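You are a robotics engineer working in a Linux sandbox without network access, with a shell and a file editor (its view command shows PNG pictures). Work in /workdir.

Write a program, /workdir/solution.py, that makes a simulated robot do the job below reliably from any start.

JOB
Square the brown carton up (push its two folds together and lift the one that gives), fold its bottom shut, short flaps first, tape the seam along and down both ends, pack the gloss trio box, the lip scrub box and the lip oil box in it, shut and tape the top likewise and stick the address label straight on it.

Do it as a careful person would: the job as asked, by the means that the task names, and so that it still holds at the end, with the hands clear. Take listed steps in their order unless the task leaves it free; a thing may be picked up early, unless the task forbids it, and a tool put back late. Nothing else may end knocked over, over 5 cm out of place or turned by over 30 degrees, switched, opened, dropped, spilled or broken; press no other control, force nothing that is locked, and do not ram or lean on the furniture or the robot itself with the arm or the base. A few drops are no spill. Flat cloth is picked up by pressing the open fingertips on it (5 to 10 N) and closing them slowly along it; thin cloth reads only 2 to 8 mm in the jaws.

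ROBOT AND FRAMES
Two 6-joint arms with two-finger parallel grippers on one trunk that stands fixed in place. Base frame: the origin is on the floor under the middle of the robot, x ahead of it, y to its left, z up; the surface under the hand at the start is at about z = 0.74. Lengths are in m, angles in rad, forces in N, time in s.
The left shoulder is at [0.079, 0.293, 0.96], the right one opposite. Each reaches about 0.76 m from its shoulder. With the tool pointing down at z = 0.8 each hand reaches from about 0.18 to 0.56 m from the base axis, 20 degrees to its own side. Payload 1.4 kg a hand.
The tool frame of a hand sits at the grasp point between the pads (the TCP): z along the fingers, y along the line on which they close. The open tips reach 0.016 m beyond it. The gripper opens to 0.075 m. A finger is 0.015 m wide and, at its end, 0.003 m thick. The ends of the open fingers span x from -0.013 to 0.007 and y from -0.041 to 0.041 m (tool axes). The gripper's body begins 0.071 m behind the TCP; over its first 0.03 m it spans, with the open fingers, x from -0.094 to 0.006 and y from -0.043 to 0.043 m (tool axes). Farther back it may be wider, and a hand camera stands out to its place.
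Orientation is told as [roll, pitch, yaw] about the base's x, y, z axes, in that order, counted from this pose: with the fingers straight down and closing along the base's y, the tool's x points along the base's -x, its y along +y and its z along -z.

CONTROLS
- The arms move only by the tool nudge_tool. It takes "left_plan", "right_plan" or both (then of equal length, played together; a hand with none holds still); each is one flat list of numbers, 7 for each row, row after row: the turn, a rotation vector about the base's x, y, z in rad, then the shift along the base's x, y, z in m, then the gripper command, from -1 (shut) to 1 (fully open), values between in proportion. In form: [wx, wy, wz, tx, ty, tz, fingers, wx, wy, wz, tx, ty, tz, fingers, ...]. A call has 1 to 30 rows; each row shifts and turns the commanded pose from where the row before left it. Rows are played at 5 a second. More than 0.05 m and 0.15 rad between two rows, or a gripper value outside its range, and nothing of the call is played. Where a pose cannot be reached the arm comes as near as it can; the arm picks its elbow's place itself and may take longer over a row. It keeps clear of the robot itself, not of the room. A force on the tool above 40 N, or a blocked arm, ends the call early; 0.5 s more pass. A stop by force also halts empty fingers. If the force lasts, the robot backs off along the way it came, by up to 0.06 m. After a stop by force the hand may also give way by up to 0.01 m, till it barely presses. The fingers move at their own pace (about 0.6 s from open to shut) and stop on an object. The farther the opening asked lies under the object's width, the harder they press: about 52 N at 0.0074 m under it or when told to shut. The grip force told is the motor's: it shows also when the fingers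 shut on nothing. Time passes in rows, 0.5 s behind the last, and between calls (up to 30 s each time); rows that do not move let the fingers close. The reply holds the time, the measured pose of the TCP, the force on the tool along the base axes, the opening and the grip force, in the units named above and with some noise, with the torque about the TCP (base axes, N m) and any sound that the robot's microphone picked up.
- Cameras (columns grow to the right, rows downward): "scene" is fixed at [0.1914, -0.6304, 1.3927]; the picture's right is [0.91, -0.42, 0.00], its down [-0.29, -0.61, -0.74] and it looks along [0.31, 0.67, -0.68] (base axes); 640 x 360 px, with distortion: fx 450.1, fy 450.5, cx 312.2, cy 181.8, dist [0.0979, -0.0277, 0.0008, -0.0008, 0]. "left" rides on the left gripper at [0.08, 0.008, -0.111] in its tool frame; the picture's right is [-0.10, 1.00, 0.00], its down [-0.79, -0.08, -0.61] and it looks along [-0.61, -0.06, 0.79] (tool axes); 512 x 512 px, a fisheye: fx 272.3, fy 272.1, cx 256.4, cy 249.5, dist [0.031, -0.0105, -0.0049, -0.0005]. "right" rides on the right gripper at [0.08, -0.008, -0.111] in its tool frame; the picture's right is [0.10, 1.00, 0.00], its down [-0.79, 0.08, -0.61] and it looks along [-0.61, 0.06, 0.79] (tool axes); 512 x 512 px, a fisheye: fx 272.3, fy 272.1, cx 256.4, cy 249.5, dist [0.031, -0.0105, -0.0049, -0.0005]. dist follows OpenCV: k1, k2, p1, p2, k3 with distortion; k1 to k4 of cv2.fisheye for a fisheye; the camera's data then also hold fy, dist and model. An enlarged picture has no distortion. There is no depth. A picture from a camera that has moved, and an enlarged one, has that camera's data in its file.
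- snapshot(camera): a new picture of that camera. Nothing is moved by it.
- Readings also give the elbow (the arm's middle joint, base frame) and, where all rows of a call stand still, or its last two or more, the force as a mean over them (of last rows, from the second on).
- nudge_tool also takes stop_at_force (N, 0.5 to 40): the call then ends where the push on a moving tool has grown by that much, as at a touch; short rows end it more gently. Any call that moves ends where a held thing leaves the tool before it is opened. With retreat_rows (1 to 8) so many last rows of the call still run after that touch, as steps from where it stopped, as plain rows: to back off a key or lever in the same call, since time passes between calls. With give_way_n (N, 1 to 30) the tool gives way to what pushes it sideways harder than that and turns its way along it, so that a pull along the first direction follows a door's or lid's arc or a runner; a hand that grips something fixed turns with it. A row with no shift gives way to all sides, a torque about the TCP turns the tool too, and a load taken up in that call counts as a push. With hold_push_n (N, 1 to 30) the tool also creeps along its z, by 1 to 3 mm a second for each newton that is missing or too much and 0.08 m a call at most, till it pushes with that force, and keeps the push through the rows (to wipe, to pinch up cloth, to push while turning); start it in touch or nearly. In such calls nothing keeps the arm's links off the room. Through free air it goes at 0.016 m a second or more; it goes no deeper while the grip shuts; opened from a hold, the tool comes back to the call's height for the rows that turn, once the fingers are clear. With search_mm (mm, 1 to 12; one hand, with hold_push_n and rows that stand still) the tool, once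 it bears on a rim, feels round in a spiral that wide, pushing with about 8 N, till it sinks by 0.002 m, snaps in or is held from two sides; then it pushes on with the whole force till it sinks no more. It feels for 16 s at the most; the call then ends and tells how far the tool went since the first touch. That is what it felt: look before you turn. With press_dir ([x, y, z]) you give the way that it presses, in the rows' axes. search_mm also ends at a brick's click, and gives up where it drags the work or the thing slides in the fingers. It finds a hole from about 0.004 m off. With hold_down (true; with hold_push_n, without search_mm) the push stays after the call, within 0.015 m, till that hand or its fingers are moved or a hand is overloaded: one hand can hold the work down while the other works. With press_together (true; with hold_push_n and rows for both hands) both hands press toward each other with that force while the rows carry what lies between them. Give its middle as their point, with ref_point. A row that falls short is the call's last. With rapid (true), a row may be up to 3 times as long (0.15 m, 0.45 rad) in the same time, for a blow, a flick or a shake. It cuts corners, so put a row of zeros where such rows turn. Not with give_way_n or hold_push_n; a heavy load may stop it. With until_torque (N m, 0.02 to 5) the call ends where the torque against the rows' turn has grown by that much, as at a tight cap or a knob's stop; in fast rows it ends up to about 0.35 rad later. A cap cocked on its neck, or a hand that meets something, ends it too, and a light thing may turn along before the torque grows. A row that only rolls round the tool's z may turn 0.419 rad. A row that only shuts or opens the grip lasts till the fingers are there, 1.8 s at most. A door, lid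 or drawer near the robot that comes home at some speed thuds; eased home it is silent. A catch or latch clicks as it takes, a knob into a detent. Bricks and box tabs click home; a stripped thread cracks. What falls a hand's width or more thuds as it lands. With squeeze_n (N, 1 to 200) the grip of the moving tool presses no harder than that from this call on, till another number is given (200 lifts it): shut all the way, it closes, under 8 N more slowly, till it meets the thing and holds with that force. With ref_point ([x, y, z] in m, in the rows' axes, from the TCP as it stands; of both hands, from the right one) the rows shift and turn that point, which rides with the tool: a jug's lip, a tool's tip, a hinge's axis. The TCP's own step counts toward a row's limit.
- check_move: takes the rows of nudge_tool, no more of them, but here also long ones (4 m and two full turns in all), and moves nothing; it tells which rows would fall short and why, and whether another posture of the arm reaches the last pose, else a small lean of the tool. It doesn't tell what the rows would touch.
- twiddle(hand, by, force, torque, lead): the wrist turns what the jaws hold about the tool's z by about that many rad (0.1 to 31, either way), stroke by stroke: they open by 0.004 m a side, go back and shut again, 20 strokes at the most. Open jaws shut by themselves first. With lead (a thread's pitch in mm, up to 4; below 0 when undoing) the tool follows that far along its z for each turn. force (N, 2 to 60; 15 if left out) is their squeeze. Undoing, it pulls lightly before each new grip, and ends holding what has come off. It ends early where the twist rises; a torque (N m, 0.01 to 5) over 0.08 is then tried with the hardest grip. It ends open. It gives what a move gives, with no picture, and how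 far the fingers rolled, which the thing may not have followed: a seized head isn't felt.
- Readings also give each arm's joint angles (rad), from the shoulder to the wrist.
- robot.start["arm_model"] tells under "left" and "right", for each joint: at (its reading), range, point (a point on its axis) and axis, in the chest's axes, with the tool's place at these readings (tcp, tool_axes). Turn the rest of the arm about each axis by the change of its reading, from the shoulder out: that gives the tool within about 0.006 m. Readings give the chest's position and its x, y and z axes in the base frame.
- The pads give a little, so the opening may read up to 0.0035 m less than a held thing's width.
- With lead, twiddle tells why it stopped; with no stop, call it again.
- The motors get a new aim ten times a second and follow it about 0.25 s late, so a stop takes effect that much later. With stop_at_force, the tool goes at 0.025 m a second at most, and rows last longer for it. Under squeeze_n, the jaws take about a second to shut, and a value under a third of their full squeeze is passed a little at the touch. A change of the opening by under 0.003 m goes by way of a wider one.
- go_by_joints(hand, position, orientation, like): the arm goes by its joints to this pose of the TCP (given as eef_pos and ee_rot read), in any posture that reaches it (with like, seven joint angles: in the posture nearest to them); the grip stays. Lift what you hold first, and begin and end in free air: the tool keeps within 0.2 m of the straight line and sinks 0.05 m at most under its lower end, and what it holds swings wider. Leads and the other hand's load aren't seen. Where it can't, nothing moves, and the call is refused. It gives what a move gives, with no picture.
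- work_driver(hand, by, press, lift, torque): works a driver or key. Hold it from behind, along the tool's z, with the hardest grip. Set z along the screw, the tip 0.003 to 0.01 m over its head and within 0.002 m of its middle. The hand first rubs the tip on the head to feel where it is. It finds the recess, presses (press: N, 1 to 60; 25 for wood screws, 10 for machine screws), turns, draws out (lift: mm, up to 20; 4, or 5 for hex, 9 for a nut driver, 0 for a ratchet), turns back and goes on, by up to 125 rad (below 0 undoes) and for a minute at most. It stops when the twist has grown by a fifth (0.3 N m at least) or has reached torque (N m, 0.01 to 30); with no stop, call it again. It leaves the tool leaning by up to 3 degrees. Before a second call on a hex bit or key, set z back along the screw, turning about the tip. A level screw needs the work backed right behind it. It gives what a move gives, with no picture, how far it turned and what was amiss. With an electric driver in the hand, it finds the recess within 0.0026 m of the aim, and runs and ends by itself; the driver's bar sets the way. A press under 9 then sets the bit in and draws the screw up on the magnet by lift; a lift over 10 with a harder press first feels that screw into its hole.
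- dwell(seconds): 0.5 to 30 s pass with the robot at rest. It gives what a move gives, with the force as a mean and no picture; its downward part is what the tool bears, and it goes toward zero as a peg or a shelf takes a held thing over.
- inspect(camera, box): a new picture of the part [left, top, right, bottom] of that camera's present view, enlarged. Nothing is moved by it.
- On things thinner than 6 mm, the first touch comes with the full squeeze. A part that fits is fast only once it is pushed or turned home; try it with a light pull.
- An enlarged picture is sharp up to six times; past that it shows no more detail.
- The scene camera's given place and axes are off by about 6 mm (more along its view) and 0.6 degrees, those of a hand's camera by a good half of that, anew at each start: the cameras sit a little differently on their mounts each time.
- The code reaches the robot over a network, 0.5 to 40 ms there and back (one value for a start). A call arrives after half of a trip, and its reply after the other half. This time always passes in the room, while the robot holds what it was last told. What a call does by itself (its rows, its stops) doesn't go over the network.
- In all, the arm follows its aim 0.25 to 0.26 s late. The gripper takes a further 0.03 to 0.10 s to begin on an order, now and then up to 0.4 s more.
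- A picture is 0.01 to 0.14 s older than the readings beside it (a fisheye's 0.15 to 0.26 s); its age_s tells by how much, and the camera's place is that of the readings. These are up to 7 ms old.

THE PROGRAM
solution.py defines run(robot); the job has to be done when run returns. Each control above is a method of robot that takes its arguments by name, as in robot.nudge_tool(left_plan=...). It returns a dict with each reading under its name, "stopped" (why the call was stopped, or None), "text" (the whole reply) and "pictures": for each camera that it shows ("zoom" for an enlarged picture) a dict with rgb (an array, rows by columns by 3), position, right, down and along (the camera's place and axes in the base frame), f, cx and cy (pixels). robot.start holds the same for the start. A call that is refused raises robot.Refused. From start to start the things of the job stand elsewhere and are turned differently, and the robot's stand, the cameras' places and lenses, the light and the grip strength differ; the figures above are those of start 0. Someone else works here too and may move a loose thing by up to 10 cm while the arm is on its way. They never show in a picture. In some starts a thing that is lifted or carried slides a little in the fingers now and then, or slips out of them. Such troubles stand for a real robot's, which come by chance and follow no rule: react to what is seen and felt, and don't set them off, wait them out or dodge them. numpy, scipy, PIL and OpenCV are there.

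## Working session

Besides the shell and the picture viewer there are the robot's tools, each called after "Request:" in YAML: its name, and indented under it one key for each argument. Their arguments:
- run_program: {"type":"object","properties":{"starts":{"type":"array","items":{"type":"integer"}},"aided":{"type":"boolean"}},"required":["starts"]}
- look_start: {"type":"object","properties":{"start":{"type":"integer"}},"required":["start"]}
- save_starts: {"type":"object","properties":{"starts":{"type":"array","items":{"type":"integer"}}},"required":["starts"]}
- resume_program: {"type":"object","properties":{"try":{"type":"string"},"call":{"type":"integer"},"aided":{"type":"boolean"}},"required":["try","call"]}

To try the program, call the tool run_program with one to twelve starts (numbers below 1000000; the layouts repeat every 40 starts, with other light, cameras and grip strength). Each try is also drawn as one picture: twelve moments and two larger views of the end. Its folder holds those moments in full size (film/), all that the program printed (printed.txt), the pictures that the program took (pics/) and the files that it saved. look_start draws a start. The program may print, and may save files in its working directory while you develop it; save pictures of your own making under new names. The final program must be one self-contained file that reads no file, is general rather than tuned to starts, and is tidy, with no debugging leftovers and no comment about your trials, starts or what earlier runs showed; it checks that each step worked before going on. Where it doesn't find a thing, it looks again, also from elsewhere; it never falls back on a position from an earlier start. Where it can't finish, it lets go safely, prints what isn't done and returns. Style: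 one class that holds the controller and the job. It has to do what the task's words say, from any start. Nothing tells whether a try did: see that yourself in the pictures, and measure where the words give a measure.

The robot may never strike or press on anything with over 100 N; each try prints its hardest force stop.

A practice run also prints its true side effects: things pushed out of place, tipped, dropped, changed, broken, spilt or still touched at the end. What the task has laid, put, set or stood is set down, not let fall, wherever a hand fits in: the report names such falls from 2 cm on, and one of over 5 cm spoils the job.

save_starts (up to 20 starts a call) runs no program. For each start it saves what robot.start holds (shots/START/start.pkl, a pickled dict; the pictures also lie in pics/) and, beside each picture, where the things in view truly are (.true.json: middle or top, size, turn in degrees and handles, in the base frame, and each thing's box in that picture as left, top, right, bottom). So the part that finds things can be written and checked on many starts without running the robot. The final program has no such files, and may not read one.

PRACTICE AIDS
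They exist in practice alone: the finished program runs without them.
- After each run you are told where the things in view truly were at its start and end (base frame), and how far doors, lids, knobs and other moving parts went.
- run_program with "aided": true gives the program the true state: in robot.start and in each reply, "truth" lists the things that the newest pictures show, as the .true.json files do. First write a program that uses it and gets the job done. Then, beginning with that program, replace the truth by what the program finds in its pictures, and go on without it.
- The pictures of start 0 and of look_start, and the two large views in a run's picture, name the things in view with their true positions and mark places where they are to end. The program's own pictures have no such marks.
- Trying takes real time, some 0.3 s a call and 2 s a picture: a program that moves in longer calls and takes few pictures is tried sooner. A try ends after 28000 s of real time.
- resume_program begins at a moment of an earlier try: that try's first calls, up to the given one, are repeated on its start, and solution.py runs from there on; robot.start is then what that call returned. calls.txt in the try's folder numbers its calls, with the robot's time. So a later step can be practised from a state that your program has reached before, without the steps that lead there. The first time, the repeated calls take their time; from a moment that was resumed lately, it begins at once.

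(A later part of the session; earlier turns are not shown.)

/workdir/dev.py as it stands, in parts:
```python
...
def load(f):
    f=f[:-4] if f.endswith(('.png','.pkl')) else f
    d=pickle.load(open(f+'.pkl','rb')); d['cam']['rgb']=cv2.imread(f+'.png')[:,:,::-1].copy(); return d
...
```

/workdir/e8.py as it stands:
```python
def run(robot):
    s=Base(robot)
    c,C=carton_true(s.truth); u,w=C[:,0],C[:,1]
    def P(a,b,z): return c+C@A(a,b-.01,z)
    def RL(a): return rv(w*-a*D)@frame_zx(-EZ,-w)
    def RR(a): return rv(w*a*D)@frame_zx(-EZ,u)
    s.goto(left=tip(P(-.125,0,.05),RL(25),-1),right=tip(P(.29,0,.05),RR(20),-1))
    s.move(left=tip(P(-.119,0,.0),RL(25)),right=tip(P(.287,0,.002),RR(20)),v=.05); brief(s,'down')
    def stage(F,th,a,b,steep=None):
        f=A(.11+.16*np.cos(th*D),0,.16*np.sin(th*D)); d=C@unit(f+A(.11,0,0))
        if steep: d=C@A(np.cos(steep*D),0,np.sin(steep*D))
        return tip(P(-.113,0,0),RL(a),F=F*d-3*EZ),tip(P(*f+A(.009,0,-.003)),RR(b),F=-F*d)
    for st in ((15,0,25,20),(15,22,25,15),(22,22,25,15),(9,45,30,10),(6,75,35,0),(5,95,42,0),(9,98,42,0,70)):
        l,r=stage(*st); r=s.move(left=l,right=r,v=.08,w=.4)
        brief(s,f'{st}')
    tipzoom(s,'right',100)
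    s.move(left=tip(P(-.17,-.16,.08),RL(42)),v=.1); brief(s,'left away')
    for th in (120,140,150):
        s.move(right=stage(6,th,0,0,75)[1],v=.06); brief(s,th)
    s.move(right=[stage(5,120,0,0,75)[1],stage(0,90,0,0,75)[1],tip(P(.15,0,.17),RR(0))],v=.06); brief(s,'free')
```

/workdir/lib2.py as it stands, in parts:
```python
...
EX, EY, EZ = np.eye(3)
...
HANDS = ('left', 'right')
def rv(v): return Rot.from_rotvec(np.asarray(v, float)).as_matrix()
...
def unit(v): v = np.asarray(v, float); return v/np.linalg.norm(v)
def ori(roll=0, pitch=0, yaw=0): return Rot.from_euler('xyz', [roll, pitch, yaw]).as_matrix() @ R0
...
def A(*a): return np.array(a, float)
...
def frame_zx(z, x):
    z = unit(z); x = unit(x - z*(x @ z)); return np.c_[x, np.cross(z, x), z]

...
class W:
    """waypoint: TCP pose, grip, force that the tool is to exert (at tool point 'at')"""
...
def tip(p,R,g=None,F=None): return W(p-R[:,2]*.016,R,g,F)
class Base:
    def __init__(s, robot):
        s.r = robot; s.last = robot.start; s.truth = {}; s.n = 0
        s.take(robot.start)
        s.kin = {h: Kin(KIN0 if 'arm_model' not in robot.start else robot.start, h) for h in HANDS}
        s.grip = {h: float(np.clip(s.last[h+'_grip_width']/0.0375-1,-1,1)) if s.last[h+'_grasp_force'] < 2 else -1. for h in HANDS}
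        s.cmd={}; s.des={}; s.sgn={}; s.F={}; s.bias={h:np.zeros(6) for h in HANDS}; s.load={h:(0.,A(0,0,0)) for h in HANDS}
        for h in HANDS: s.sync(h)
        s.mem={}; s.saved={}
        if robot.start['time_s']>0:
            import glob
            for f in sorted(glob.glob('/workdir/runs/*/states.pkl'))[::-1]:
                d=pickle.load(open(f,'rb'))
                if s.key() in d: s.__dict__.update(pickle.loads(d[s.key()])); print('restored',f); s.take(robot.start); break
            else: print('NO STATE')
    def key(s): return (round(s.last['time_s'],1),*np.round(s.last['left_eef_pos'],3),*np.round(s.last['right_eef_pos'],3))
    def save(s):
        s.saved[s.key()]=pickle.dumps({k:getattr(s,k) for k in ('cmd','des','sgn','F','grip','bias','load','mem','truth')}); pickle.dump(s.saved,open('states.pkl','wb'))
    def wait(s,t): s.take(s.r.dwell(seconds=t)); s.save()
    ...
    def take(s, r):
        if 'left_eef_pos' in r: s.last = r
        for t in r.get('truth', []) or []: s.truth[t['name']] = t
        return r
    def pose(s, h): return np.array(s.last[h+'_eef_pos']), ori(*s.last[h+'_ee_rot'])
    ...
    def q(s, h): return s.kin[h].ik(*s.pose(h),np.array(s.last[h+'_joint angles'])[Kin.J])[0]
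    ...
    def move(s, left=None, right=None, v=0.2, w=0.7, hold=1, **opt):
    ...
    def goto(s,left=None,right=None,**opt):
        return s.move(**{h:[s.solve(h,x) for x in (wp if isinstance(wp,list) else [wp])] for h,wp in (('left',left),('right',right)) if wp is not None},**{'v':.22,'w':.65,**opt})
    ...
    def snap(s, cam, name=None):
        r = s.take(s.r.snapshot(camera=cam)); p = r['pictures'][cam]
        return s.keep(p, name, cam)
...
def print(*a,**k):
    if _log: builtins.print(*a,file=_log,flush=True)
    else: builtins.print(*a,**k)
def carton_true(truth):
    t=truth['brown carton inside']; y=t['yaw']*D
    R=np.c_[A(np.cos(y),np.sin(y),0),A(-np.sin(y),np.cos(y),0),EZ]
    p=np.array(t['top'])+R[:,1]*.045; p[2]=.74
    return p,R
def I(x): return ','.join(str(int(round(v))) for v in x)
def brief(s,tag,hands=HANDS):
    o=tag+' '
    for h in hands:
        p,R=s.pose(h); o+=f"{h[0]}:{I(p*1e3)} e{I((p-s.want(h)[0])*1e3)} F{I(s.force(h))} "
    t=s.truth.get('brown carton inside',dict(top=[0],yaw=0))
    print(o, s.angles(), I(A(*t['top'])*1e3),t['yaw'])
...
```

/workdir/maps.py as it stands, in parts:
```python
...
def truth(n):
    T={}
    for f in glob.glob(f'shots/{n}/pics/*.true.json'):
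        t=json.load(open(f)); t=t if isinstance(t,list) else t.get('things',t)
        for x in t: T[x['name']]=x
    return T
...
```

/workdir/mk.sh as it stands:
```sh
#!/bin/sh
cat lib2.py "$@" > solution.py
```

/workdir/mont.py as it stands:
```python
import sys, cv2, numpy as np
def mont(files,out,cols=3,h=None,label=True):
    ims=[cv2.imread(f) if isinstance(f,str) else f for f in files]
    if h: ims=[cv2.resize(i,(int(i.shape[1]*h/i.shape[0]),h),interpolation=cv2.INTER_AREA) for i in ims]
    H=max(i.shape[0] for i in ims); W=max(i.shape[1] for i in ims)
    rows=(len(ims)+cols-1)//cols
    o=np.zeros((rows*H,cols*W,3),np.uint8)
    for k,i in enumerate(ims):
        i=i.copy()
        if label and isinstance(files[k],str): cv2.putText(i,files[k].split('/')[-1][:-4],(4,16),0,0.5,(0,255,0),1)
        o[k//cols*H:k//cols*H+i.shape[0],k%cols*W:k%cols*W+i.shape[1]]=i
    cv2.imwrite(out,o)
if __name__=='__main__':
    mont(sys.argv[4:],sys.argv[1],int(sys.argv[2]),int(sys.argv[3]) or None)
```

View /workdir/v/m.png

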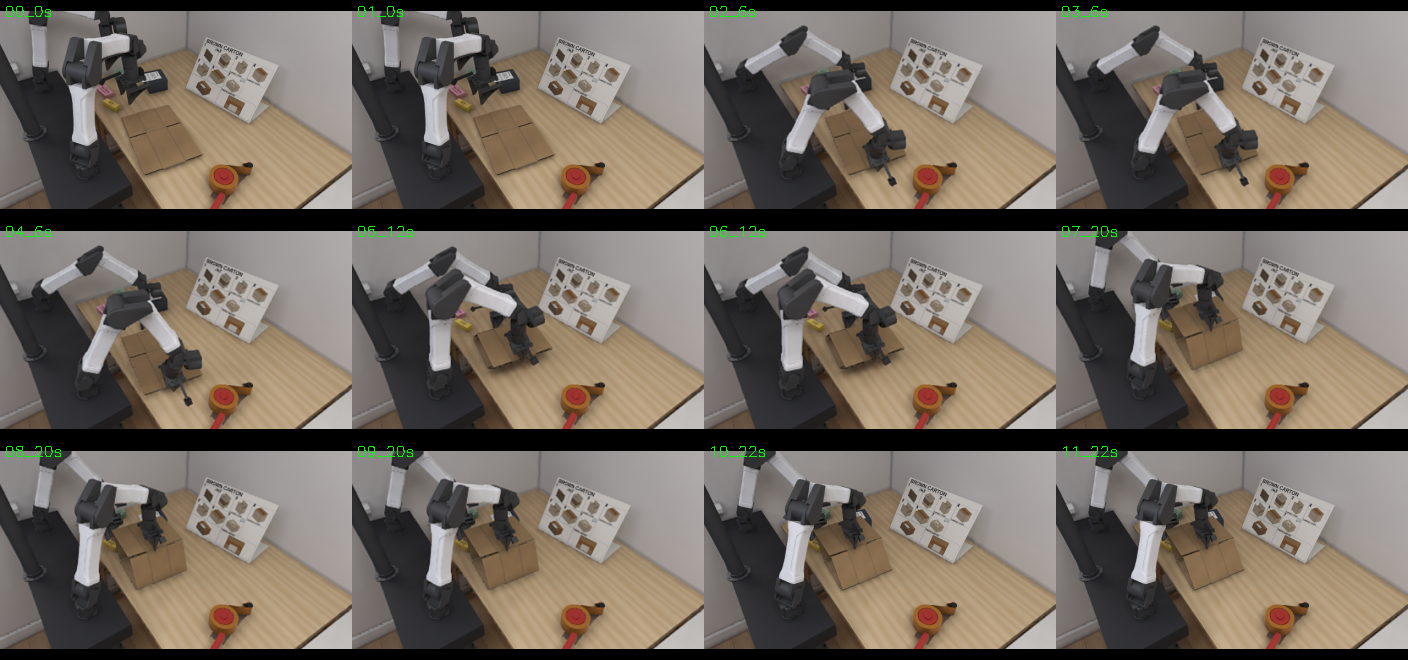

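```bash
cd /workdir; sed -i "s/o=tag+' '/o=str(tag)+' '/" lib2.py; cat > e9.py <<'E'
def run(robot):
    s=Base(robot)
    t=s.truth['brown carton']; y=t['yaw']*D; c=A(*t['centre'][:2],.74); C=rv(EZ*y); u,w=C[:,0],C[:,1]
    def P(a,b,z): return c+C@A(a,b-.01,z)
    def RR(a): return rv(w*a*D)@frame_zx(-EZ,u)
    def stage(F,th,steep=75):
        f=A(.11+.16*np.cos(th*D),0,.16*np.sin(th*D)); d=C@A(np.cos(steep*D),0,np.sin(steep*D))
        return tip(P(*f+A(.005,0,-.003)),RR(0),F=-F*d)
    s.goto(left=W(A(.28,.26,.92),ori(0,-.2,0)))
    for th,T in ((135,0),(135,30),(150,0)):
        s.move(right=[stage(5,120),stage(4,th)],v=.06); brief(s,th)
        if T: s.wait(T); brief(s,'held')
        s.move(right=[stage(3,110),stage(2,90,45),tip(P(.18,0,.155),RR(0))],v=.06); brief(s,'free')
        if th<150:
            s.move(left=tip(P(-.14,0,.05),rv(w*-40*D)@frame_zx(-EZ,-w))); s.move(left=tip(P(-.118,0,.0),rv(w*-40*D)@frame_zx(-EZ,-w),F=-3*EZ),v=.05)
            s.move(right=[stage(0,70),stage(4,90,45),stage(9,102,70)],v=.06); brief(s,'again')
            s.move(left=tip(P(-.24,-.02,.1),rv(w*-40*D)@frame_zx(-EZ,-w))); s.goto(left=W(A(.28,.26,.92),ori(0,-.2,0)))
E
./mk.sh e9.py
```

```text
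(no output)
```

Request:
resume_program:
  try: "022_start26"
  call: 12
  aided: true

```text
start 26: the program ran to its end; ended at 98 s after 18 calls; force stops 0; side effects: parcel right is still touched; parcel back is still touched; picture: runs/023_start26/film.png
truly, at the start (base frame, m): brown carton middle [0.428, -0.116, 0.742], turned -101.0 degrees; gloss trio box middle [0.338, 0.254, 0.753], turned 96.0 degrees; brown carton inside top [0.384, -0.107, 0.823], turned -101.0 degrees; lip scrub box middle [0.483, 0.357, 0.76], turned -58.0 degrees; lip oil box middle [0.317, 0.119, 0.756], turned 109.0 degrees; address label middle [0.579, 0.162, 0.815], turned -103.0 degrees; brown carton left bottom flap middle [0.348, -0.07, 0.748], turned to 0.0 degrees (shut 90.0, open 0.0); brown carton front bottom flap middle [0.338, -0.099, 0.742], turned to 0.0 degrees (shut 90.0, open 0.0); brown carton left wall middle [0.434, -0.086, 0.748], turned to 2.0 degrees (shut 90.0, open 0.0); brown carton back bottom flap middle [0.308, -0.256, 0.751], turned to 0.0 degrees (shut 90.0, open 0.0); brown carton back wall middle [0.398, -0.273, 0.751], turned to 178.0 degrees (shut 90.0, open 0.0); brown carton right bottom flap middle [0.307, -0.286, 0.745], turned to -0.0 degrees (shut 90.0, open 0.0); brown carton left top flap middle [0.52, -0.103, 0.748], turned to 0.0 degrees (shut 90.0, open 0.0); brown carton front top flap middle [0.518, -0.133, 0.742], turned to 0.0 degrees (shut 90.0, open 0.0); brown carton right wall middle [0.392, -0.303, 0.745], turned to 2.0 degrees (shut 90.0, open 0.0); label feeder middle [0.604, 0.156, 0.777], turned -103.0 degrees
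truly, at the end (base frame, m): brown carton middle [0.425, -0.183, 0.742], turned -99.0 degrees; gloss trio box middle [0.338, 0.254, 0.753], turned 96.0 degrees; brown carton inside top [0.381, -0.176, 0.824], turned -99.0 degrees; lip scrub box middle [0.483, 0.357, 0.76], turned -58.0 degrees; lip oil box middle [0.317, 0.119, 0.756], turned 109.0 degrees; address label middle [0.579, 0.162, 0.815], turned -103.0 degrees; brown carton right wall middle [0.407, -0.298, 0.823], turned to 86.7 degrees (shut 90.0, open 0.0); brown carton back wall middle [0.423, -0.192, 0.905], turned to 93.3 degrees (shut 90.0, open 0.0); brown carton right bottom flap middle [0.32, -0.284, 0.823], turned to -0.0 degrees (shut 90.0, open 0.0); brown carton right top flap middle [0.493, -0.312, 0.823], turned to 0.0 degrees (shut 90.0, open 0.0); brown carton back bottom flap middle [0.333, -0.178, 0.905], turned to -0.0 degrees (shut 90.0, open 0.0); brown carton back top flap middle [0.514, -0.206, 0.905], turned to -0.0 degrees (shut 90.0, open 0.0); brown carton front bottom flap middle [0.335, -0.169, 0.742], turned to 0.2 degrees (shut 90.0, open 0.0); brown carton front top flap middle [0.515, -0.197, 0.742], turned to 0.1 degrees (shut 90.0, open 0.0); brown carton left wall middle [0.442, -0.077, 0.824], turned to 86.7 degrees (shut 90.0, open 0.0); brown carton left bottom flap middle [0.355, -0.064, 0.824], turned to 1.1 degrees (shut 90.0, open 0.0)
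truly, parts that move: brown carton left bottom flap turns from 90 (shut) to 0 (open) degrees: 0 at the start, 0 to 2.6 on the way, 1.1 at the end; brown carton front bottom flap turns from 90 (shut) to 0 (open) degrees: 0 at the start, 0 to 0.2 on the way, 0.2 at the end; brown carton left wall turns from 90 (shut) to 0 (open) degrees: 2 at the start, 2 to 135 on the way, 86.7 at the end; brown carton back bottom flap turns from 90 (shut) to 0 (open) degrees: 0 at the start, 0 to 0 on the way, -0 at the end; brown carton back wall turns from 90 (shut) to 0 (open) degrees: 178 at the start, 45 to 178 on the way, 93.3 at the end; brown carton right bottom flap turns from 90 (shut) to 0 (open) degrees: -0 at the start, -0 to -0 on the way, -0 at the end; brown carton left top flap turns from 90 (shut) to 0 (open) degrees: 0 at the start, -0.1 to 1.2 on the way, 1.2 at the end; brown carton front top flap turns from 90 (shut) to 0 (open) degrees: 0 at the start, 0 to 0.1 on the way, 0.1 at the end
```

```bash
cd /workdir; R=$(ls -d runs/* | tail -1); cat $R/log.txt; cat $R/calls.txt | tail -3
```

```text
NO STATE
135 l:278,266,929 e-2,6,9 F2,-2,0 r:417,-133,874 e-1,-9,8 F-7,-7,12  lbf=1 rw=135 385,-128,823 -94.0
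free l:278,266,929 e-2,6,9 F4,-1,1 r:410,-310,917 e4,-8,6 F4,1,7  lbf=1 rw=85 384,-175,823 -93.0
again l:420,20,755 e-7,14,2 F-7,6,8 r:410,-192,883 e-3,12,-27 F-5,-3,0  lbf=1 ltf=1 rw=130 379,-175,823 -95.0
135 l:278,263,924 e-2,3,4 F3,1,1 r:427,-136,874 e9,-12,8 F-7,-8,10  lbf=1 ltf=1 rw=135 386,-131,823 -97.0
held l:275,263,923 e-5,3,3 F2,0,0 r:428,-134,874 e10,-10,8 F-4,-5,11  lbf=1 ltf=1 rw=135 386,-129,823 -97.0
free l:275,263,923 e-5,3,3 F1,0,0 r:412,-301,917 e6,1,6 F4,2,9  lbf=1 ltf=1 rw=98 380,-199,823 -96.0
again l:420,19,755 e-7,14,2 F-7,7,8 r:411,-193,881 e-2,10,-29 F-6,-4,-2  lbf=1 ltf=1 rw=132 374,-178,823 -99.0
150 l:277,264,928 e-3,4,8 F4,1,1 r:423,-145,873 e3,-46,40 F-6,-10,22  lbf=1 ltf=1 rw=135 378,-140,823 -101.0
free l:277,264,927 e-3,4,7 F3,0,0 r:405,-308,918 e-1,-6,7 F1,0,9  lbf=1 ltf=1 rw=87 381,-176,824 -99.0
28 90.3 s nudge_tool
29 93.5 s nudge_tool
30 98.5 s nudge_tool
```

```bash
cd /workdir; cat > e9.py <<'E'
def run(robot):
    s=Base(robot)
    import os,glob
    print(os.getcwd(),os.listdir('.'),os.listdir('..')[:5],glob.glob('/workdir/runs/*/states.pkl'),s.key(),list(robot.start))
    p,R=s.pose('right')
    s.move(right=W(p+A(0,-.03,.04))); brief(s,'free'); s.wait(20); brief(s,'wait')
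E
./mk.sh e9.py; python3 -c "
import pickle;print(list(pickle.load(open('runs/023_start26/states.pkl','rb')))[-1])"
```

```text
(98.5, np.float64(0.277), np.float64(0.264), np.float64(0.927), np.float64(0.405), np.float64(-0.308), np.float64(0.918))
```

Request:
resume_program:
  try: "023_start26"
  call: 30
  aided: true

```text
start 26: the program ran to its end; ended at 120 s after 2 calls; force stops 0; side effects: none; picture: runs/024_start26/film.png
truly, at the start (base frame, m): brown carton middle [0.428, -0.116, 0.742], turned -101.0 degrees; gloss trio box middle [0.338, 0.254, 0.753], turned 96.0 degrees; brown carton inside top [0.384, -0.107, 0.823], turned -101.0 degrees; lip scrub box middle [0.483, 0.357, 0.76], turned -58.0 degrees; lip oil box middle [0.317, 0.119, 0.756], turned 109.0 degrees; address label middle [0.579, 0.162, 0.815], turned -103.0 degrees; brown carton left bottom flap middle [0.348, -0.07, 0.748], turned to 0.0 degrees (shut 90.0, open 0.0); brown carton front bottom flap middle [0.338, -0.099, 0.742], turned to 0.0 degrees (shut 90.0, open 0.0); brown carton left wall middle [0.434, -0.086, 0.748], turned to 2.0 degrees (shut 90.0, open 0.0); brown carton back bottom flap middle [0.308, -0.256, 0.751], turned to 0.0 degrees (shut 90.0, open 0.0); brown carton back wall middle [0.398, -0.273, 0.751], turned to 178.0 degrees (shut 90.0, open 0.0); brown carton right bottom flap middle [0.307, -0.286, 0.745], turned to -0.0 degrees (shut 90.0, open 0.0); brown carton left top flap middle [0.52, -0.103, 0.748], turned to 0.0 degrees (shut 90.0, open 0.0); brown carton front top flap middle [0.518, -0.133, 0.742], turned to 0.0 degrees (shut 90.0, open 0.0); brown carton right wall middle [0.392, -0.303, 0.745], turned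 to 2.0 degrees (shut 90.0, open 0.0); label feeder middle [0.604, 0.156, 0.777], turned -103.0 degrees
truly, at the end (base frame, m): brown carton middle [0.426, -0.225, 0.742], turned -98.0 degrees; gloss trio box middle [0.338, 0.254, 0.753], turned 96.0 degrees; brown carton inside top [0.381, -0.219, 0.823], turned -98.0 degrees; lip scrub box middle [0.483, 0.357, 0.76], turned -58.0 degrees; lip oil box middle [0.317, 0.119, 0.756], turned 109.0 degrees; address label middle [0.579, 0.162, 0.815], turned -103.0 degrees; brown carton right wall middle [0.411, -0.332, 0.824], turned to 93.1 degrees (shut 90.0, open 0.0); brown carton back wall middle [0.427, -0.217, 0.905], turned to 86.9 degrees (shut 90.0, open 0.0); brown carton right bottom flap middle [0.324, -0.32, 0.823], turned to -0.0 degrees (shut 90.0, open 0.0); brown carton right top flap middle [0.497, -0.344, 0.823], turned to 0.0 degrees (shut 90.0, open 0.0); brown carton back bottom flap middle [0.336, -0.204, 0.905], turned to -0.0 degrees (shut 90.0, open 0.0); brown carton back top flap middle [0.517, -0.229, 0.905], turned to -0.0 degrees (shut 90.0, open 0.0); brown carton front bottom flap middle [0.335, -0.213, 0.742], turned to 0.2 degrees (shut 90.0, open 0.0); brown carton front top flap middle [0.516, -0.238, 0.742], turned to 0.1 degrees (shut 90.0, open 0.0); brown carton left bottom flap middle [0.355, -0.099, 0.824], turned to 1.1 degrees (shut 90.0, open 0.0); red tape gun middle [0.453, -0.576, 0.769], turned 21.0 degrees
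truly, parts that move: brown carton left bottom flap turns from 90 (shut) to 0 (open) degrees: 0 at the start, 0 to 2.6 on the way, 1.1 at the end; brown carton front bottom flap turns from 90 (shut) to 0 (open) degrees: 0 at the start, 0 to 0.2 on the way, 0.2 at the end; brown carton left wall turns from 90 (shut) to 0 (open) degrees: 2 at the start, 2 to 2 on the way, 2 at the end; brown carton back bottom flap turns from 90 (shut) to 0 (open) degrees: 0 at the start, 0 to 0 on the way, -0 at the end; brown carton back wall turns from 90 (shut) to 0 (open) degrees: 178 at the start, 45 to 178 on the way, 86.9 at the end; brown carton right bottom flap turns from 90 (shut) to 0 (open) degrees: -0 at the start, -0 to -0 on the way, -0 at the end; brown carton left top flap turns from 90 (shut) to 0 (open) degrees: 0 at the start, 0 to 0 on the way, 0 at the end; brown carton front top flap turns from 90 (shut) to 0 (open) degrees: 0 at the start, 0 to 0.1 on the way, 0.1 at the end
```

```bash
cd /workdir; R=$(ls -d runs/* | tail -1); cat $R/log.txt
```

```text
NO STATE
/workdir/runs/024_start26 ['log.txt', '.link', 'solution.py', 'printed.txt'] ['015_start0', '004_start28', '017_start0', '008_start0', '024_start26'] ['/workdir/runs/021_start26/states.pkl', '/workdir/runs/022_start26/states.pkl', '/workdir/runs/023_start26/states.pkl'] (98.2, np.float64(0.276), np.float64(0.264), np.float64(0.928), np.float64(0.413), np.float64(-0.298), np.float64(0.912)) ['stopped', 'text', 'time_s', 'left_eef_pos', 'left_ee_rot', 'left_force', 'left_moment', 'left_grip_width', 'left_grasp_force', 'left_joint angles', 'left_elbow', 'right_eef_pos', 'right_ee_rot', 'right_force', 'right_moment', 'right_grip_width', 'right_grasp_force', 'right_joint angles', 'right_elbow', "right joints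 allow a turn about the tool's z of", 'chest position', 'chest axes', 'truth', 'pictures', 'arm_model']
free l:276,264,928 e0,0,0 F4,0,1 r:410,-336,942 e-3,-8,-10 F0,1,-3  lbf=1 rw=94 381,-219,823 -98.0
wait l:275,264,926 e-2,0,-1 F3,0,1 r:410,-337,945 e-2,-9,-7 F0,0,-2  lbf=1 rw=93 381,-219,823 -98.0
```

```bash
cd /workdir
python3 - <<'E'
s=open('lib2.py').read()
a=s.index("            import glob"); b=s.index("    def key(s)")
s=s[:a]+"""            import glob
            best=(9,)
            for i,f in enumerate(sorted(glob.glob('/workdir/runs/*/states.pkl'))[::-1][:40]):
                for k,v in pickle.load(open(f,'rb')).items():
                    d=np.abs(np.array(k)-s.key()); d=d[0]/max(3,k[0]*.05)+d[1:].sum()*30+i*.002
                    if d<best[0]: best=(d,f,k[0],v)
            print('restored',best[:3]); s.__dict__.update(pickle.loads(best[3])); s.take(robot.start)
"""+s[b:]
s+='''
def tube(s):
    """true frame of the carton: centre of the walls, axes u, v (front->back), w (bottom->top)"""
    T=s.truth; g=lambda n:np.array(T['brown carton '+n]['centre']) if n else np.array(T['brown carton']['centre'])
    return g,T
def qs(s,tag=''): print(tag,*[h[0]+I(s.q(h)/D) for h in HANDS])
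'''
open('lib2.py','w').write(s)
E
cat > sq.py <<'E'
def square(s,T=10):
    c,C=carton_true(s.truth); u,w=C[:,0],C[:,1]
    def P(a,b,z): return c+C@A(a,b-.01,z)
    def RL(a): return rv(w*-a*D)@frame_zx(-EZ,-w)
    def RR(a): return rv(w*a*D)@frame_zx(-EZ,u)
    s.goto(left=tip(P(-.125,0,.05),RL(25),-1),right=tip(P(.29,0,.05),RR(20),-1))
    s.move(left=tip(P(-.119,0,.0),RL(25)),right=tip(P(.287,0,.002),RR(20)),v=.05); brief(s,'down')
    def stage(F,th,a,b,steep=None,out=0):
        f=A(.11+.16*np.cos(th*D),0,.16*np.sin(th*D)); d=C@unit(f+A(.11,0,0))
        if steep: d=C@A(np.cos(steep*D),0,np.sin(steep*D))
        return tip(P(-.113,0,0),RL(a),F=F*d-3*EZ),tip(P(*f+A(.004+out,0,-.003)),RR(b),F=-F*d)
    for st in ((15,0,25,20),(15,22,25,15),(22,22,25,15),(9,45,30,10),(6,75,35,0),(5,93,42,0),(9,97,42,0,70)):
        l,r=stage(*st); r=s.move(left=l,right=r,v=.08,w=.4)
    brief(s,f'{st}')
    s.move(left=[tip(P(-.19,-.03,.07),RL(42))],v=.1); s.goto(left=W(A(.28,.26,.92),ori(0,-.2,0)));  brief(s,'left away')
    s.move(right=[stage(7,118,0,0,75)[1],stage(7,135,0,0,80)[1]],v=.06); brief(s,135)
    if T: s.wait(T)
    s.move(right=[stage(2,118,0,0,75)[1],stage(0,100,0,0,75,.005)[1],stage(0,80,0,0,75,.015)[1],tip(P(.17,0,.2),RR(0))],v=.08); brief(s,'free')
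E
cat > e10.py <<'E'
def run(robot):
    s=Base(robot); square(s,0)
    s.wait(10); brief(s,'wait')
E
./mk.sh sq.py e10.py
```

```text
(no output)
```

Request:
run_program:
  starts: [26]
  aided: true

```text
start 26: the program ran to its end; ended at 38 s after 14 calls; force stops 0; side effects: none; picture: runs/025_start26/film.png
truly, at the start (base frame, m): brown carton middle [0.428, -0.116, 0.742], turned -101.0 degrees; gloss trio box middle [0.338, 0.254, 0.753], turned 96.0 degrees; brown carton inside top [0.384, -0.107, 0.823], turned -101.0 degrees; lip scrub box middle [0.483, 0.357, 0.76], turned -58.0 degrees; lip oil box middle [0.317, 0.119, 0.756], turned 109.0 degrees; address label middle [0.579, 0.162, 0.815], turned -103.0 degrees; brown carton left bottom flap middle [0.348, -0.07, 0.748], turned to 0.0 degrees (shut 90.0, open 0.0); brown carton front bottom flap middle [0.338, -0.099, 0.742], turned to 0.0 degrees (shut 90.0, open 0.0); brown carton left wall middle [0.434, -0.086, 0.748], turned to 2.0 degrees (shut 90.0, open 0.0); brown carton back bottom flap middle [0.308, -0.256, 0.751], turned to 0.0 degrees (shut 90.0, open 0.0); brown carton back wall middle [0.398, -0.273, 0.751], turned to 178.0 degrees (shut 90.0, open 0.0); brown carton right bottom flap middle [0.307, -0.286, 0.745], turned to -0.0 degrees (shut 90.0, open 0.0); brown carton left top flap middle [0.52, -0.103, 0.748], turned to 0.0 degrees (shut 90.0, open 0.0); brown carton front top flap middle [0.518, -0.133, 0.742], turned to 0.0 degrees (shut 90.0, open 0.0); brown carton right wall middle [0.392, -0.303, 0.745], turned to 2.0 degrees (shut 90.0, open 0.0); label feeder middle [0.604, 0.156, 0.777], turned -103.0 degrees
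truly, at the end (base frame, m): brown carton middle [0.431, -0.12, 0.742], turned -98.0 degrees; gloss trio box middle [0.338, 0.254, 0.753], turned 96.0 degrees; brown carton inside top [0.387, -0.113, 0.823], turned -98.0 degrees; lip scrub box middle [0.483, 0.357, 0.76], turned -58.0 degrees; lip oil box middle [0.317, 0.119, 0.756], turned 109.0 degrees; address label middle [0.579, 0.162, 0.815], turned -103.0 degrees; brown carton right wall middle [0.412, -0.247, 0.821], turned to 77.5 degrees (shut 90.0, open 0.0); brown carton back wall middle [0.426, -0.154, 0.902], turned to 102.5 degrees (shut 90.0, open 0.0); brown carton right bottom flap middle [0.326, -0.235, 0.821], turned to -0.0 degrees (shut 90.0, open 0.0); brown carton back bottom flap middle [0.336, -0.141, 0.902], turned to 0.0 degrees (shut 90.0, open 0.0); brown carton right top flap middle [0.499, -0.26, 0.821], turned to -0.0 degrees (shut 90.0, open 0.0); brown carton back top flap middle [0.516, -0.167, 0.902], turned to 0.0 degrees (shut 90.0, open 0.0); brown carton front bottom flap middle [0.341, -0.107, 0.742], turned to 0.1 degrees (shut 90.0, open 0.0); brown carton front top flap middle [0.521, -0.133, 0.742], turned to 0.9 degrees (shut 90.0, open 0.0); brown carton left wall middle [0.445, -0.026, 0.822], turned to 77.5 degrees (shut 90.0, open 0.0); brown carton left bottom flap middle [0.358, -0.014, 0.822], turned to -0.0 degrees (shut 90.0, open 0.0)
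truly, parts that move: brown carton left bottom flap turns from 90 (shut) to 0 (open) degrees: 0 at the start, 0 to 0 on the way, -0 at the end; brown carton front bottom flap turns from 90 (shut) to 0 (open) degrees: 0 at the start, 0 to 0.1 on the way, 0.1 at the end; brown carton left wall turns from 90 (shut) to 0 (open) degrees: 2 at the start, 2 to 135 on the way, 77.5 at the end; brown carton back bottom flap turns from 90 (shut) to 0 (open) degrees: 0 at the start, 0 to 0 on the way, 0 at the end; brown carton back wall turns from 90 (shut) to 0 (open) degrees: 178 at the start, 45 to 178 on the way, 102.5 at the end; brown carton right bottom flap turns from 90 (shut) to 0 (open) degrees: -0 at the start, -0 to -0 on the way, -0 at the end; brown carton left top flap turns from 90 (shut) to 0 (open) degrees: 0 at the start, 0 to 0 on the way, -0 at the end; brown carton front top flap turns from 90 (shut) to 0 (open) degrees: 0 at the start, 0 to 1 on the way, 0.9 at the end
```

```bash
cd /workdir; R=$(ls -d runs/* | tail -1); cat $R/log.txt; cat $R/calls.txt
```

```text
down l:442,12,757 e-1,2,3 F1,2,5 r:359,-398,756 e-4,2,-1 F0,0,2  rw=2 384,-107,823 -101.0
(9, 97, 42, 0, 70) l:441,3,761 e-1,-5,9 F0,2,0 r:408,-191,913 e8,15,1 F-4,-2,8  ftf=1 rw=106 390,-110,828 -99.0
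left away l:278,260,921 e-2,0,1 F3,-1,0 r:408,-188,912 e8,19,0 F-4,-1,8  ftf=1 rw=106 389,-108,823 -98.0
135 l:278,261,921 e-2,1,1 F3,-1,0 r:418,-116,874 e0,-2,8 F-6,-6,10  ftf=1 rw=135 389,-108,823 -98.0
free l:278,262,921 e-2,2,1 F3,-1,0 r:388,-283,956 e2,-3,0 F0,0,-3  ftf=1 rw=78 387,-113,823 -98.0
wait l:277,262,920 e-3,2,0 F2,0,0 r:388,-284,957 e2,-3,1 F-1,0,-2  ftf=1 rw=78 387,-113,823 -98.0
1 4.5 s nudge_tool
2 6.5 s nudge_tool
3 8.1 s nudge_tool
4 9.6 s nudge_tool
5 10.8 s nudge_tool
6 12.6 s nudge_tool
7 14.5 s nudge_tool
8 16.1 s nudge_tool
9 17.2 s nudge_tool
10 19.2 s nudge_tool
11 21.5 s nudge_tool
12 24.1 s nudge_tool
13 27.9 s nudge_tool
14 38.4 s dwell
```

```bash
cd /workdir
python3 - <<'E'
s=open('lib2.py').read()
a=s.index("def tube(s):"); b=s.index("def qs(")
s=s[:a]+'''def tube(s):
    """true frame of the squared carton: centre of the walls; X=u (left->right), Z=bottom->top"""
    a=[];b=[]
    for t in s.last['truth']:
        n=t['name'].split()
        if n[:2]!=['brown','carton'] or 'centre' not in t: continue
        side=n[2] if len(n)>2 else 'front'
        d={'front':EY,'back':-EY,'left':-EX,'right':EX}[side]; long=side in('front','back'); r=.08 if long else .11
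        if n[-1]=='flap':
            z=EZ if n[3]=='top' else -EZ; an=t['now']*D
            p=d*r+z*(.05 if long else .0465)+rv(np.cross(d,z)*an)@(z*.04+d*.0015)
        else: p=d*(r+.0015)
        a.append(p); b.append(t['centre'])
    a=np.array(a);b=np.array(b); R=Rot.align_vectors(b-b.mean(0),a-a.mean(0))[0].as_matrix()
    c=b.mean(0)-R@a.mean(0)
    print('   tube',len(a),I(c*1e3),'u',I(R[:,0]*100),'w',I(R[:,2]*100),'res',round(np.abs(a@R.T+c-b).max()*1e3,1))
    return c,R
'''+s[b:]
open('lib2.py','w').write(s)
E
cat > fl.py <<'E'
def flip(s,c,u,z1,to=None,gam=40,p0=12,yaw1=None):
    """turn the carton by 90 deg about u; c: middle of the end walls"""
    u=unit(A(u[0],u[1],0)); f=np.cross(EZ,u)
    to=c if to is None else A(*to[:2],0); c1=A(to[0],to[1],z1)
    def W2(c,a,out=0,F=0,g=.2,u=u):
        f=np.cross(EZ,u); d=f*np.cos((a+p0)*D)-EZ*np.sin((a+p0)*D); o={}
        for h,k in (('left',1),('right',-1)):
            n=u*k; z=n*np.cos(gam*D)+d*np.sin(gam*D)
            o[h]=tip(c-n*(.115+out),frame_zx(z,-d),g,F*n)
        return o
    def seq(*L): return {h:[x[h] for x in L] for h in HANDS}
    s.goto(**W2(c+EZ*.05,0,.05)); qs(s)
    s.move(**seq(W2(c,0,.015)),v=.1); brief(s,'near')
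    s.move(**seq(W2(c,0,0,0),W2(c,0,0,6)),v=.04); brief(s,'grip'); qs(s)
    L=[]
    u1=u if yaw1 is None else A(np.cos(yaw1),np.sin(yaw1),0)
    for a in range(0,91,15):
        m=c+(c1-c)*a/90; m[2]=max(m[2],.74+max(np.abs(A(c[2]-.74,z1-.74)@A(np.cos(a*D),np.sin(a*D))),0))+.015
        L.append(W2(m,a,0,6,u=unit(u+(u1-u)*a/90)))
    s.move(**seq(*L),v=.1,w=.5); brief(s,'turned'); qs(s); tube(s)
    s.move(**seq(W2(c1-EZ*.003,90,0,6,u=u1)),v=.04); brief(s,'down'); tube(s)
    s.move(**seq(W2(c1,90,0,0,u=u1),W2(c1,90,.03,u=u1)),v=.06); brief(s,'free'); return tube(s)
E
cat > e10.py <<'E'
def run(robot):
    s=Base(robot); square(s,7)
    c,R=tube(s)
    flip(s,c,R[:,0],.87,to=(.39,-.08),yaw1=-90*D)
E
./mk.sh sq.py fl.py e10.py
```

```text
(no output)
```

Request:
run_program:
  starts: [26]
  aided: true

```text
start 26: the program ran to its end; ended at 53 s after 20 calls; force stops 0; side effects: none; picture: runs/026_start26/film.png
truly, at the start (base frame, m): brown carton middle [0.428, -0.116, 0.742], turned -101.0 degrees; gloss trio box middle [0.338, 0.254, 0.753], turned 96.0 degrees; brown carton inside top [0.384, -0.107, 0.823], turned -101.0 degrees; lip scrub box middle [0.483, 0.357, 0.76], turned -58.0 degrees; lip oil box middle [0.317, 0.119, 0.756], turned 109.0 degrees; address label middle [0.579, 0.162, 0.815], turned -103.0 degrees; brown carton left bottom flap middle [0.348, -0.07, 0.748], turned to 0.0 degrees (shut 90.0, open 0.0); brown carton front bottom flap middle [0.338, -0.099, 0.742], turned to 0.0 degrees (shut 90.0, open 0.0); brown carton left wall middle [0.434, -0.086, 0.748], turned to 2.0 degrees (shut 90.0, open 0.0); brown carton back bottom flap middle [0.308, -0.256, 0.751], turned to 0.0 degrees (shut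 90.0, open 0.0); brown carton back wall middle [0.398, -0.273, 0.751], turned to 178.0 degrees (shut 90.0, open 0.0); brown carton right bottom flap middle [0.307, -0.286, 0.745], turned to -0.0 degrees (shut 90.0, open 0.0); brown carton left top flap middle [0.52, -0.103, 0.748], turned to 0.0 degrees (shut 90.0, open 0.0); brown carton front top flap middle [0.518, -0.133, 0.742], turned to 0.0 degrees (shut 90.0, open 0.0); brown carton right wall middle [0.392, -0.303, 0.745], turned to 2.0 degrees (shut 90.0, open 0.0); label feeder middle [0.604, 0.156, 0.777], turned -103.0 degrees
truly, at the end (base frame, m): brown carton middle [0.314, -0.075, 0.871], turned -89.0 degrees; gloss trio box middle [0.338, 0.254, 0.753], turned 96.0 degrees; brown carton inside top [0.395, -0.075, 0.916], turned -89.0 degrees; lip scrub box middle [0.483, 0.357, 0.76], turned -58.0 degrees; lip oil box middle [0.317, 0.119, 0.756], turned 109.0 degrees; address label middle [0.579, 0.162, 0.815], turned -103.0 degrees; brown carton left wall middle [0.394, 0.034, 0.871], turned to 87.5 degrees (shut 90.0, open 0.0); brown carton right wall middle [0.397, -0.19, 0.871], turned to 87.5 degrees (shut 90.0, open 0.0); brown carton left bottom flap middle [0.394, 0.034, 0.959], turned to -0.0 degrees (shut 90.0, open 0.0); brown carton right bottom flap middle [0.397, -0.19, 0.959], turned to -0.0 degrees (shut 90.0, open 0.0); brown carton left top flap middle [0.394, 0.034, 0.784], turned to -0.0 degrees (shut 90.0, open 0.0); brown carton right top flap middle [0.397, -0.19, 0.784], turned to -0.0 degrees (shut 90.0, open 0.0); brown carton back wall middle [0.477, -0.08, 0.871], turned to 92.5 degrees (shut 90.0, open 0.0); brown carton front bottom flap middle [0.314, -0.075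, 0.963], turned to 0.1 degrees (shut 90.0, open 0.0); brown carton back bottom flap middle [0.477, -0.08, 0.963], turned to 0.0 degrees (shut 90.0, open 0.0); brown carton front top flap middle [0.314, -0.075, 0.78], turned to 0.6 degrees (shut 90.0, open 0.0)
truly, parts that move: brown carton left bottom flap turns from 90 (shut) to 0 (open) degrees: 0 at the start, 0 to 0 on the way, -0 at the end; brown carton front bottom flap turns from 90 (shut) to 0 (open) degrees: 0 at the start, 0 to 0.1 on the way, 0.1 at the end; brown carton left wall turns from 90 (shut) to 0 (open) degrees: 2 at the start, 2 to 135 on the way, 87.5 at the end; brown carton back bottom flap turns from 90 (shut) to 0 (open) degrees: 0 at the start, 0 to 0 on the way, 0 at the end; brown carton back wall turns from 90 (shut) to 0 (open) degrees: 178 at the start, 45 to 178 on the way, 92.5 at the end; brown carton right bottom flap turns from 90 (shut) to 0 (open) degrees: -0 at the start, -0 to -0 on the way, -0 at the end; brown carton left top flap turns from 90 (shut) to 0 (open) degrees: 0 at the start, 0 to 0 on the way, -0 at the end; brown carton front top flap turns from 90 (shut) to 0 (open) degrees: 0 at the start, 0 to 0.6 on the way, 0.6 at the end
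```

```bash
cd /workdir; R=$(ls -d runs/* | tail -1); cat $R/log.txt; tail -1 $R/calls.txt; python3 mont.py v/m.png 3 270 $R/film/0[6-9]*.png $R/film/1*.png
```

```text
down l:442,12,757 e0,3,2 F1,3,5 r:359,-400,757 e-3,1,0 F0,0,2  rw=2 384,-107,823 -101.0
(9, 97, 42, 0, 70) l:438,1,760 e-4,-7,8 F-1,2,-1 r:408,-190,912 e8,17,0 F-2,-2,8  rw=108 389,-113,828 -98.0
left away l:278,260,921 e-2,1,1 F3,-2,1 r:408,-188,911 e8,19,-1 F-3,-1,7  rw=107 388,-110,823 -98.0
135 l:276,262,919 e-3,2,-1 F3,-1,0 r:417,-118,874 e-1,-4,8 F-6,-6,10  rw=135 388,-110,823 -98.0
free l:275,262,919 e-5,2,-1 F2,0,0 r:387,-283,956 e1,-3,0 F-1,0,-2  rw=92 385,-120,823 -97.0
   tube 11 429,-122,824 u -12,-99,1 w 99,-12,0 res 1.8
 l14,44,136,-78,48,92 r-30,37,148,-67,18,74
UNREACH right [ 0.4021 -0.2624  0.8257] 0.0122 [-23.  54. 146. -88.  24.  82.]
near l:437,20,823 e1,0,-3 F-2,2,4 r:399,-260,816 e-1,1,-4 F-1,0,2  rw=92 385,-119,823 -97.0
UNREACH right [ 0.4019 -0.2545  0.8232] 0.0139 [-22.  54. 147. -88.  26.  83.]
UNREACH right [ 0.4039 -0.2476  0.8257] 0.0266 [-20.  55. 147. -88.  27.  84.]
UNREACH right [ 0.4013 -0.2466  0.82  ] 0.0133 [-20.  55. 147. -88.  27.  84.]
UNREACH right [ 0.4039 -0.2476  0.8257] 0.0266 [-20.  55. 147. -88.  27.  84.]
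grip l:433,4,826 e-1,-2,0 F-1,7,4 r:392,-244,812 e-7,2,-3 F-1,-8,3  rw=90 386,-115,823 -98.0
 l22,57,129,-86,55,94 r-20,55,148,-87,26,84
UNREACH right [ 0.4013 -0.2466  0.8275] 0.0078 [-20.  52. 148. -88.  27.  84.]
UNREACH right [ 0.4039 -0.2476  0.8407] 0.0151 [-20.  50. 149. -88.  27.  84.]
turned l:389,47,892 e-3,0,-3 F-5,4,0 r:395,-205,901 e3,2,6 F-4,-3,2  ftf=1 rw=87 395,-76,919 -89.0
 l16,29,112,32,40,114 r-10,35,102,65,41,75
   tube 11 395,-78,875 u 1,-100,-3 w 0,3,-100 res 3.3
down l:389,48,883 e-3,1,6 F0,8,4 r:393,-203,893 e1,4,16 F1,-9,8  ftf=1 rw=88 395,-74,916 -89.0
   tube 11 395,-77,871 u 0,-100,0 w 0,0,-100 res 2.8
free l:392,75,883 e-1,-2,3 F-1,-2,-3 r:394,-238,879 e2,-1,-1 F-4,3,2  ftf=1 rw=88 395,-75,916 -89.0
   tube 11 395,-78,871 u 0,-100,0 w 0,0,-100 res 2.7
20 53.2 s nudge_tool
```

View /workdir/v/m.png

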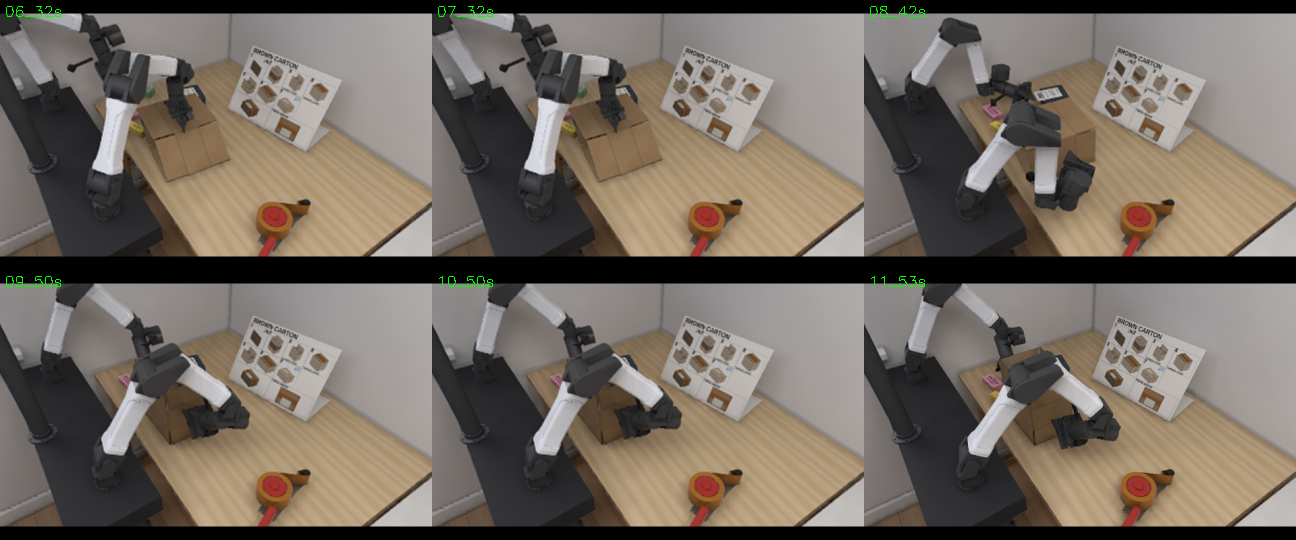

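```bash
cd /workdir
cat > ff.py <<'E'
def short_flaps(s,c,u,zh,T=7,amax=135):
    f=np.cross(EZ,u); c=A(c[0],c[1],zh)
    def W2(a,r=.06,out=0,F=0,lean=28):
        o={}
        for h,k in (('left',1),('right',-1)):
            n=u*k; e=EZ*np.cos(a*D)+n*np.sin(a*D); m=n*np.cos(a*D)-EZ*np.sin(a*D)
            z=unit(-EZ*np.cos(lean*D)+n*np.sin(lean*D)+f*.15)
            o[h]=tip(c-n*.11+e*r-m*(.007+out),frame_zx(z,-n),-1,F*m)
        return o
    def seq(*L): return {h:[x[h] for x in L] for h in HANDS}
    s.goto(**W2(0,out=.04)); qs(s)
    s.move(**W2(0,out=.0),v=.06); brief(s,'touch')
    for a in (20,45,70,90,115,amax):
        s.move(**seq(W2(a-10,F=min(a/10,4.5)),W2(a,F=min(a/10,4.5))),v=.05); brief(s,a)
    qs(s); s.wait(T)
    s.move(**seq(W2(110,F=2),W2(85),W2(60,r=.07,out=.02),W2(10,r=.08,out=.03)),v=.07); brief(s,'free'); return tube(s)
E
cat > e10.py <<'E'
def run(robot):
    s=Base(robot)
    c,R=tube(s)
    short_flaps(s,c,R[:,0],.9165)
    s.snap('left'); s.snap('right')
E
./mk.sh sq.py fl.py ff.py e10.py
```

```text
(no output)
```

Request:
resume_program:
  try: "026_start26"
  call: 20
  aided: true

```text
start 26: the program ran to its end; ended at 82 s after 12 calls; force stops 0; side effects: none; picture: runs/027_start26/film.png
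truly, at the start (base frame, m): brown carton middle [0.428, -0.116, 0.742], turned -101.0 degrees; gloss trio box middle [0.338, 0.254, 0.753], turned 96.0 degrees; brown carton inside top [0.384, -0.107, 0.823], turned -101.0 degrees; lip scrub box middle [0.483, 0.357, 0.76], turned -58.0 degrees; lip oil box middle [0.317, 0.119, 0.756], turned 109.0 degrees; address label middle [0.579, 0.162, 0.815], turned -103.0 degrees; brown carton left bottom flap middle [0.348, -0.07, 0.748], turned to 0.0 degrees (shut 90.0, open 0.0); brown carton front bottom flap middle [0.338, -0.099, 0.742], turned to 0.0 degrees (shut 90.0, open 0.0); brown carton left wall middle [0.434, -0.086, 0.748], turned to 2.0 degrees (shut 90.0, open 0.0); brown carton back bottom flap middle [0.308, -0.256, 0.751], turned to 0.0 degrees (shut 90.0, open 0.0); brown carton back wall middle [0.398, -0.273, 0.751], turned to 178.0 degrees (shut 90.0, open 0.0); brown carton right bottom flap middle [0.307, -0.286, 0.745], turned to -0.0 degrees (shut 90.0, open 0.0); brown carton left top flap middle [0.52, -0.103, 0.748], turned to 0.0 degrees (shut 90.0, open 0.0); brown carton front top flap middle [0.518, -0.133, 0.742], turned to 0.0 degrees (shut 90.0, open 0.0); brown carton right wall middle [0.392, -0.303, 0.745], turned to 2.0 degrees (shut 90.0, open 0.0); label feeder middle [0.604, 0.156, 0.777], turned -103.0 degrees
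truly, at the end (base frame, m): brown carton middle [0.316, -0.146, 0.871], turned -89.0 degrees; gloss trio box middle [0.338, 0.254, 0.753], turned 96.0 degrees; brown carton inside top [0.397, -0.144, 0.916], turned -89.0 degrees; lip scrub box middle [0.483, 0.357, 0.76], turned -58.0 degrees; lip oil box middle [0.317, 0.119, 0.756], turned 109.0 degrees; address label middle [0.579, 0.162, 0.815], turned -103.0 degrees; brown carton right bottom flap middle [0.4, -0.22, 0.928], turned to 76.2 degrees (shut 90.0, open 0.0); brown carton front bottom flap middle [0.315, -0.146, 0.963], turned to -0.7 degrees (shut 90.0, open 0.0); brown carton left bottom flap middle [0.395, -0.044, 0.958], turned to 12.1 degrees (shut 90.0, open 0.0); brown carton back bottom flap middle [0.48, -0.149, 0.963], turned to -0.9 degrees (shut 90.0, open 0.0); brown carton right wall middle [0.399, -0.259, 0.871], turned to 87.8 degrees (shut 90.0, open 0.0); brown carton left wall middle [0.396, -0.035, 0.871], turned to 87.8 degrees (shut 90.0, open 0.0); brown carton back wall middle [0.479, -0.149, 0.871], turned to 92.2 degrees (shut 90.0, open 0.0); brown carton right top flap middle [0.399, -0.259, 0.784], turned to -0.0 degrees (shut 90.0, open 0.0); brown carton left top flap middle [0.396, -0.035, 0.784], turned to -0.0 degrees (shut 90.0, open 0.0); brown carton front top flap middle [0.315, -0.146, 0.78], turned to -0.5 degrees (shut 90.0, open 0.0)
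truly, parts that move: brown carton left bottom flap turns from 90 (shut) to 0 (open) degrees: 0 at the start, 0 to 29.1 on the way, 12.1 at the end; brown carton front bottom flap turns from 90 (shut) to 0 (open) degrees: 0 at the start, -0.7 to 0.4 on the way, -0.7 at the end; brown carton left wall turns from 90 (shut) to 0 (open) degrees: 2 at the start, 2 to 135 on the way, 87.8 at the end; brown carton back bottom flap turns from 90 (shut) to 0 (open) degrees: 0 at the start, -6.7 to 0 on the way, -0.9 at the end; brown carton back wall turns from 90 (shut) to 0 (open) degrees: 178 at the start, 45 to 178 on the way, 92.2 at the end; brown carton right bottom flap turns from 90 (shut) to 0 (open) degrees: -0 at the start, -0 to 128 on the way, 76.2 at the end; brown carton left top flap turns from 90 (shut) to 0 (open) degrees: 0 at the start, 0 to 0 on the way, -0 at the end; brown carton front top flap turns from 90 (shut) to 0 (open) degrees: 0 at the start, -2.6 to 2.3 on the way, -0.5 at the end
```

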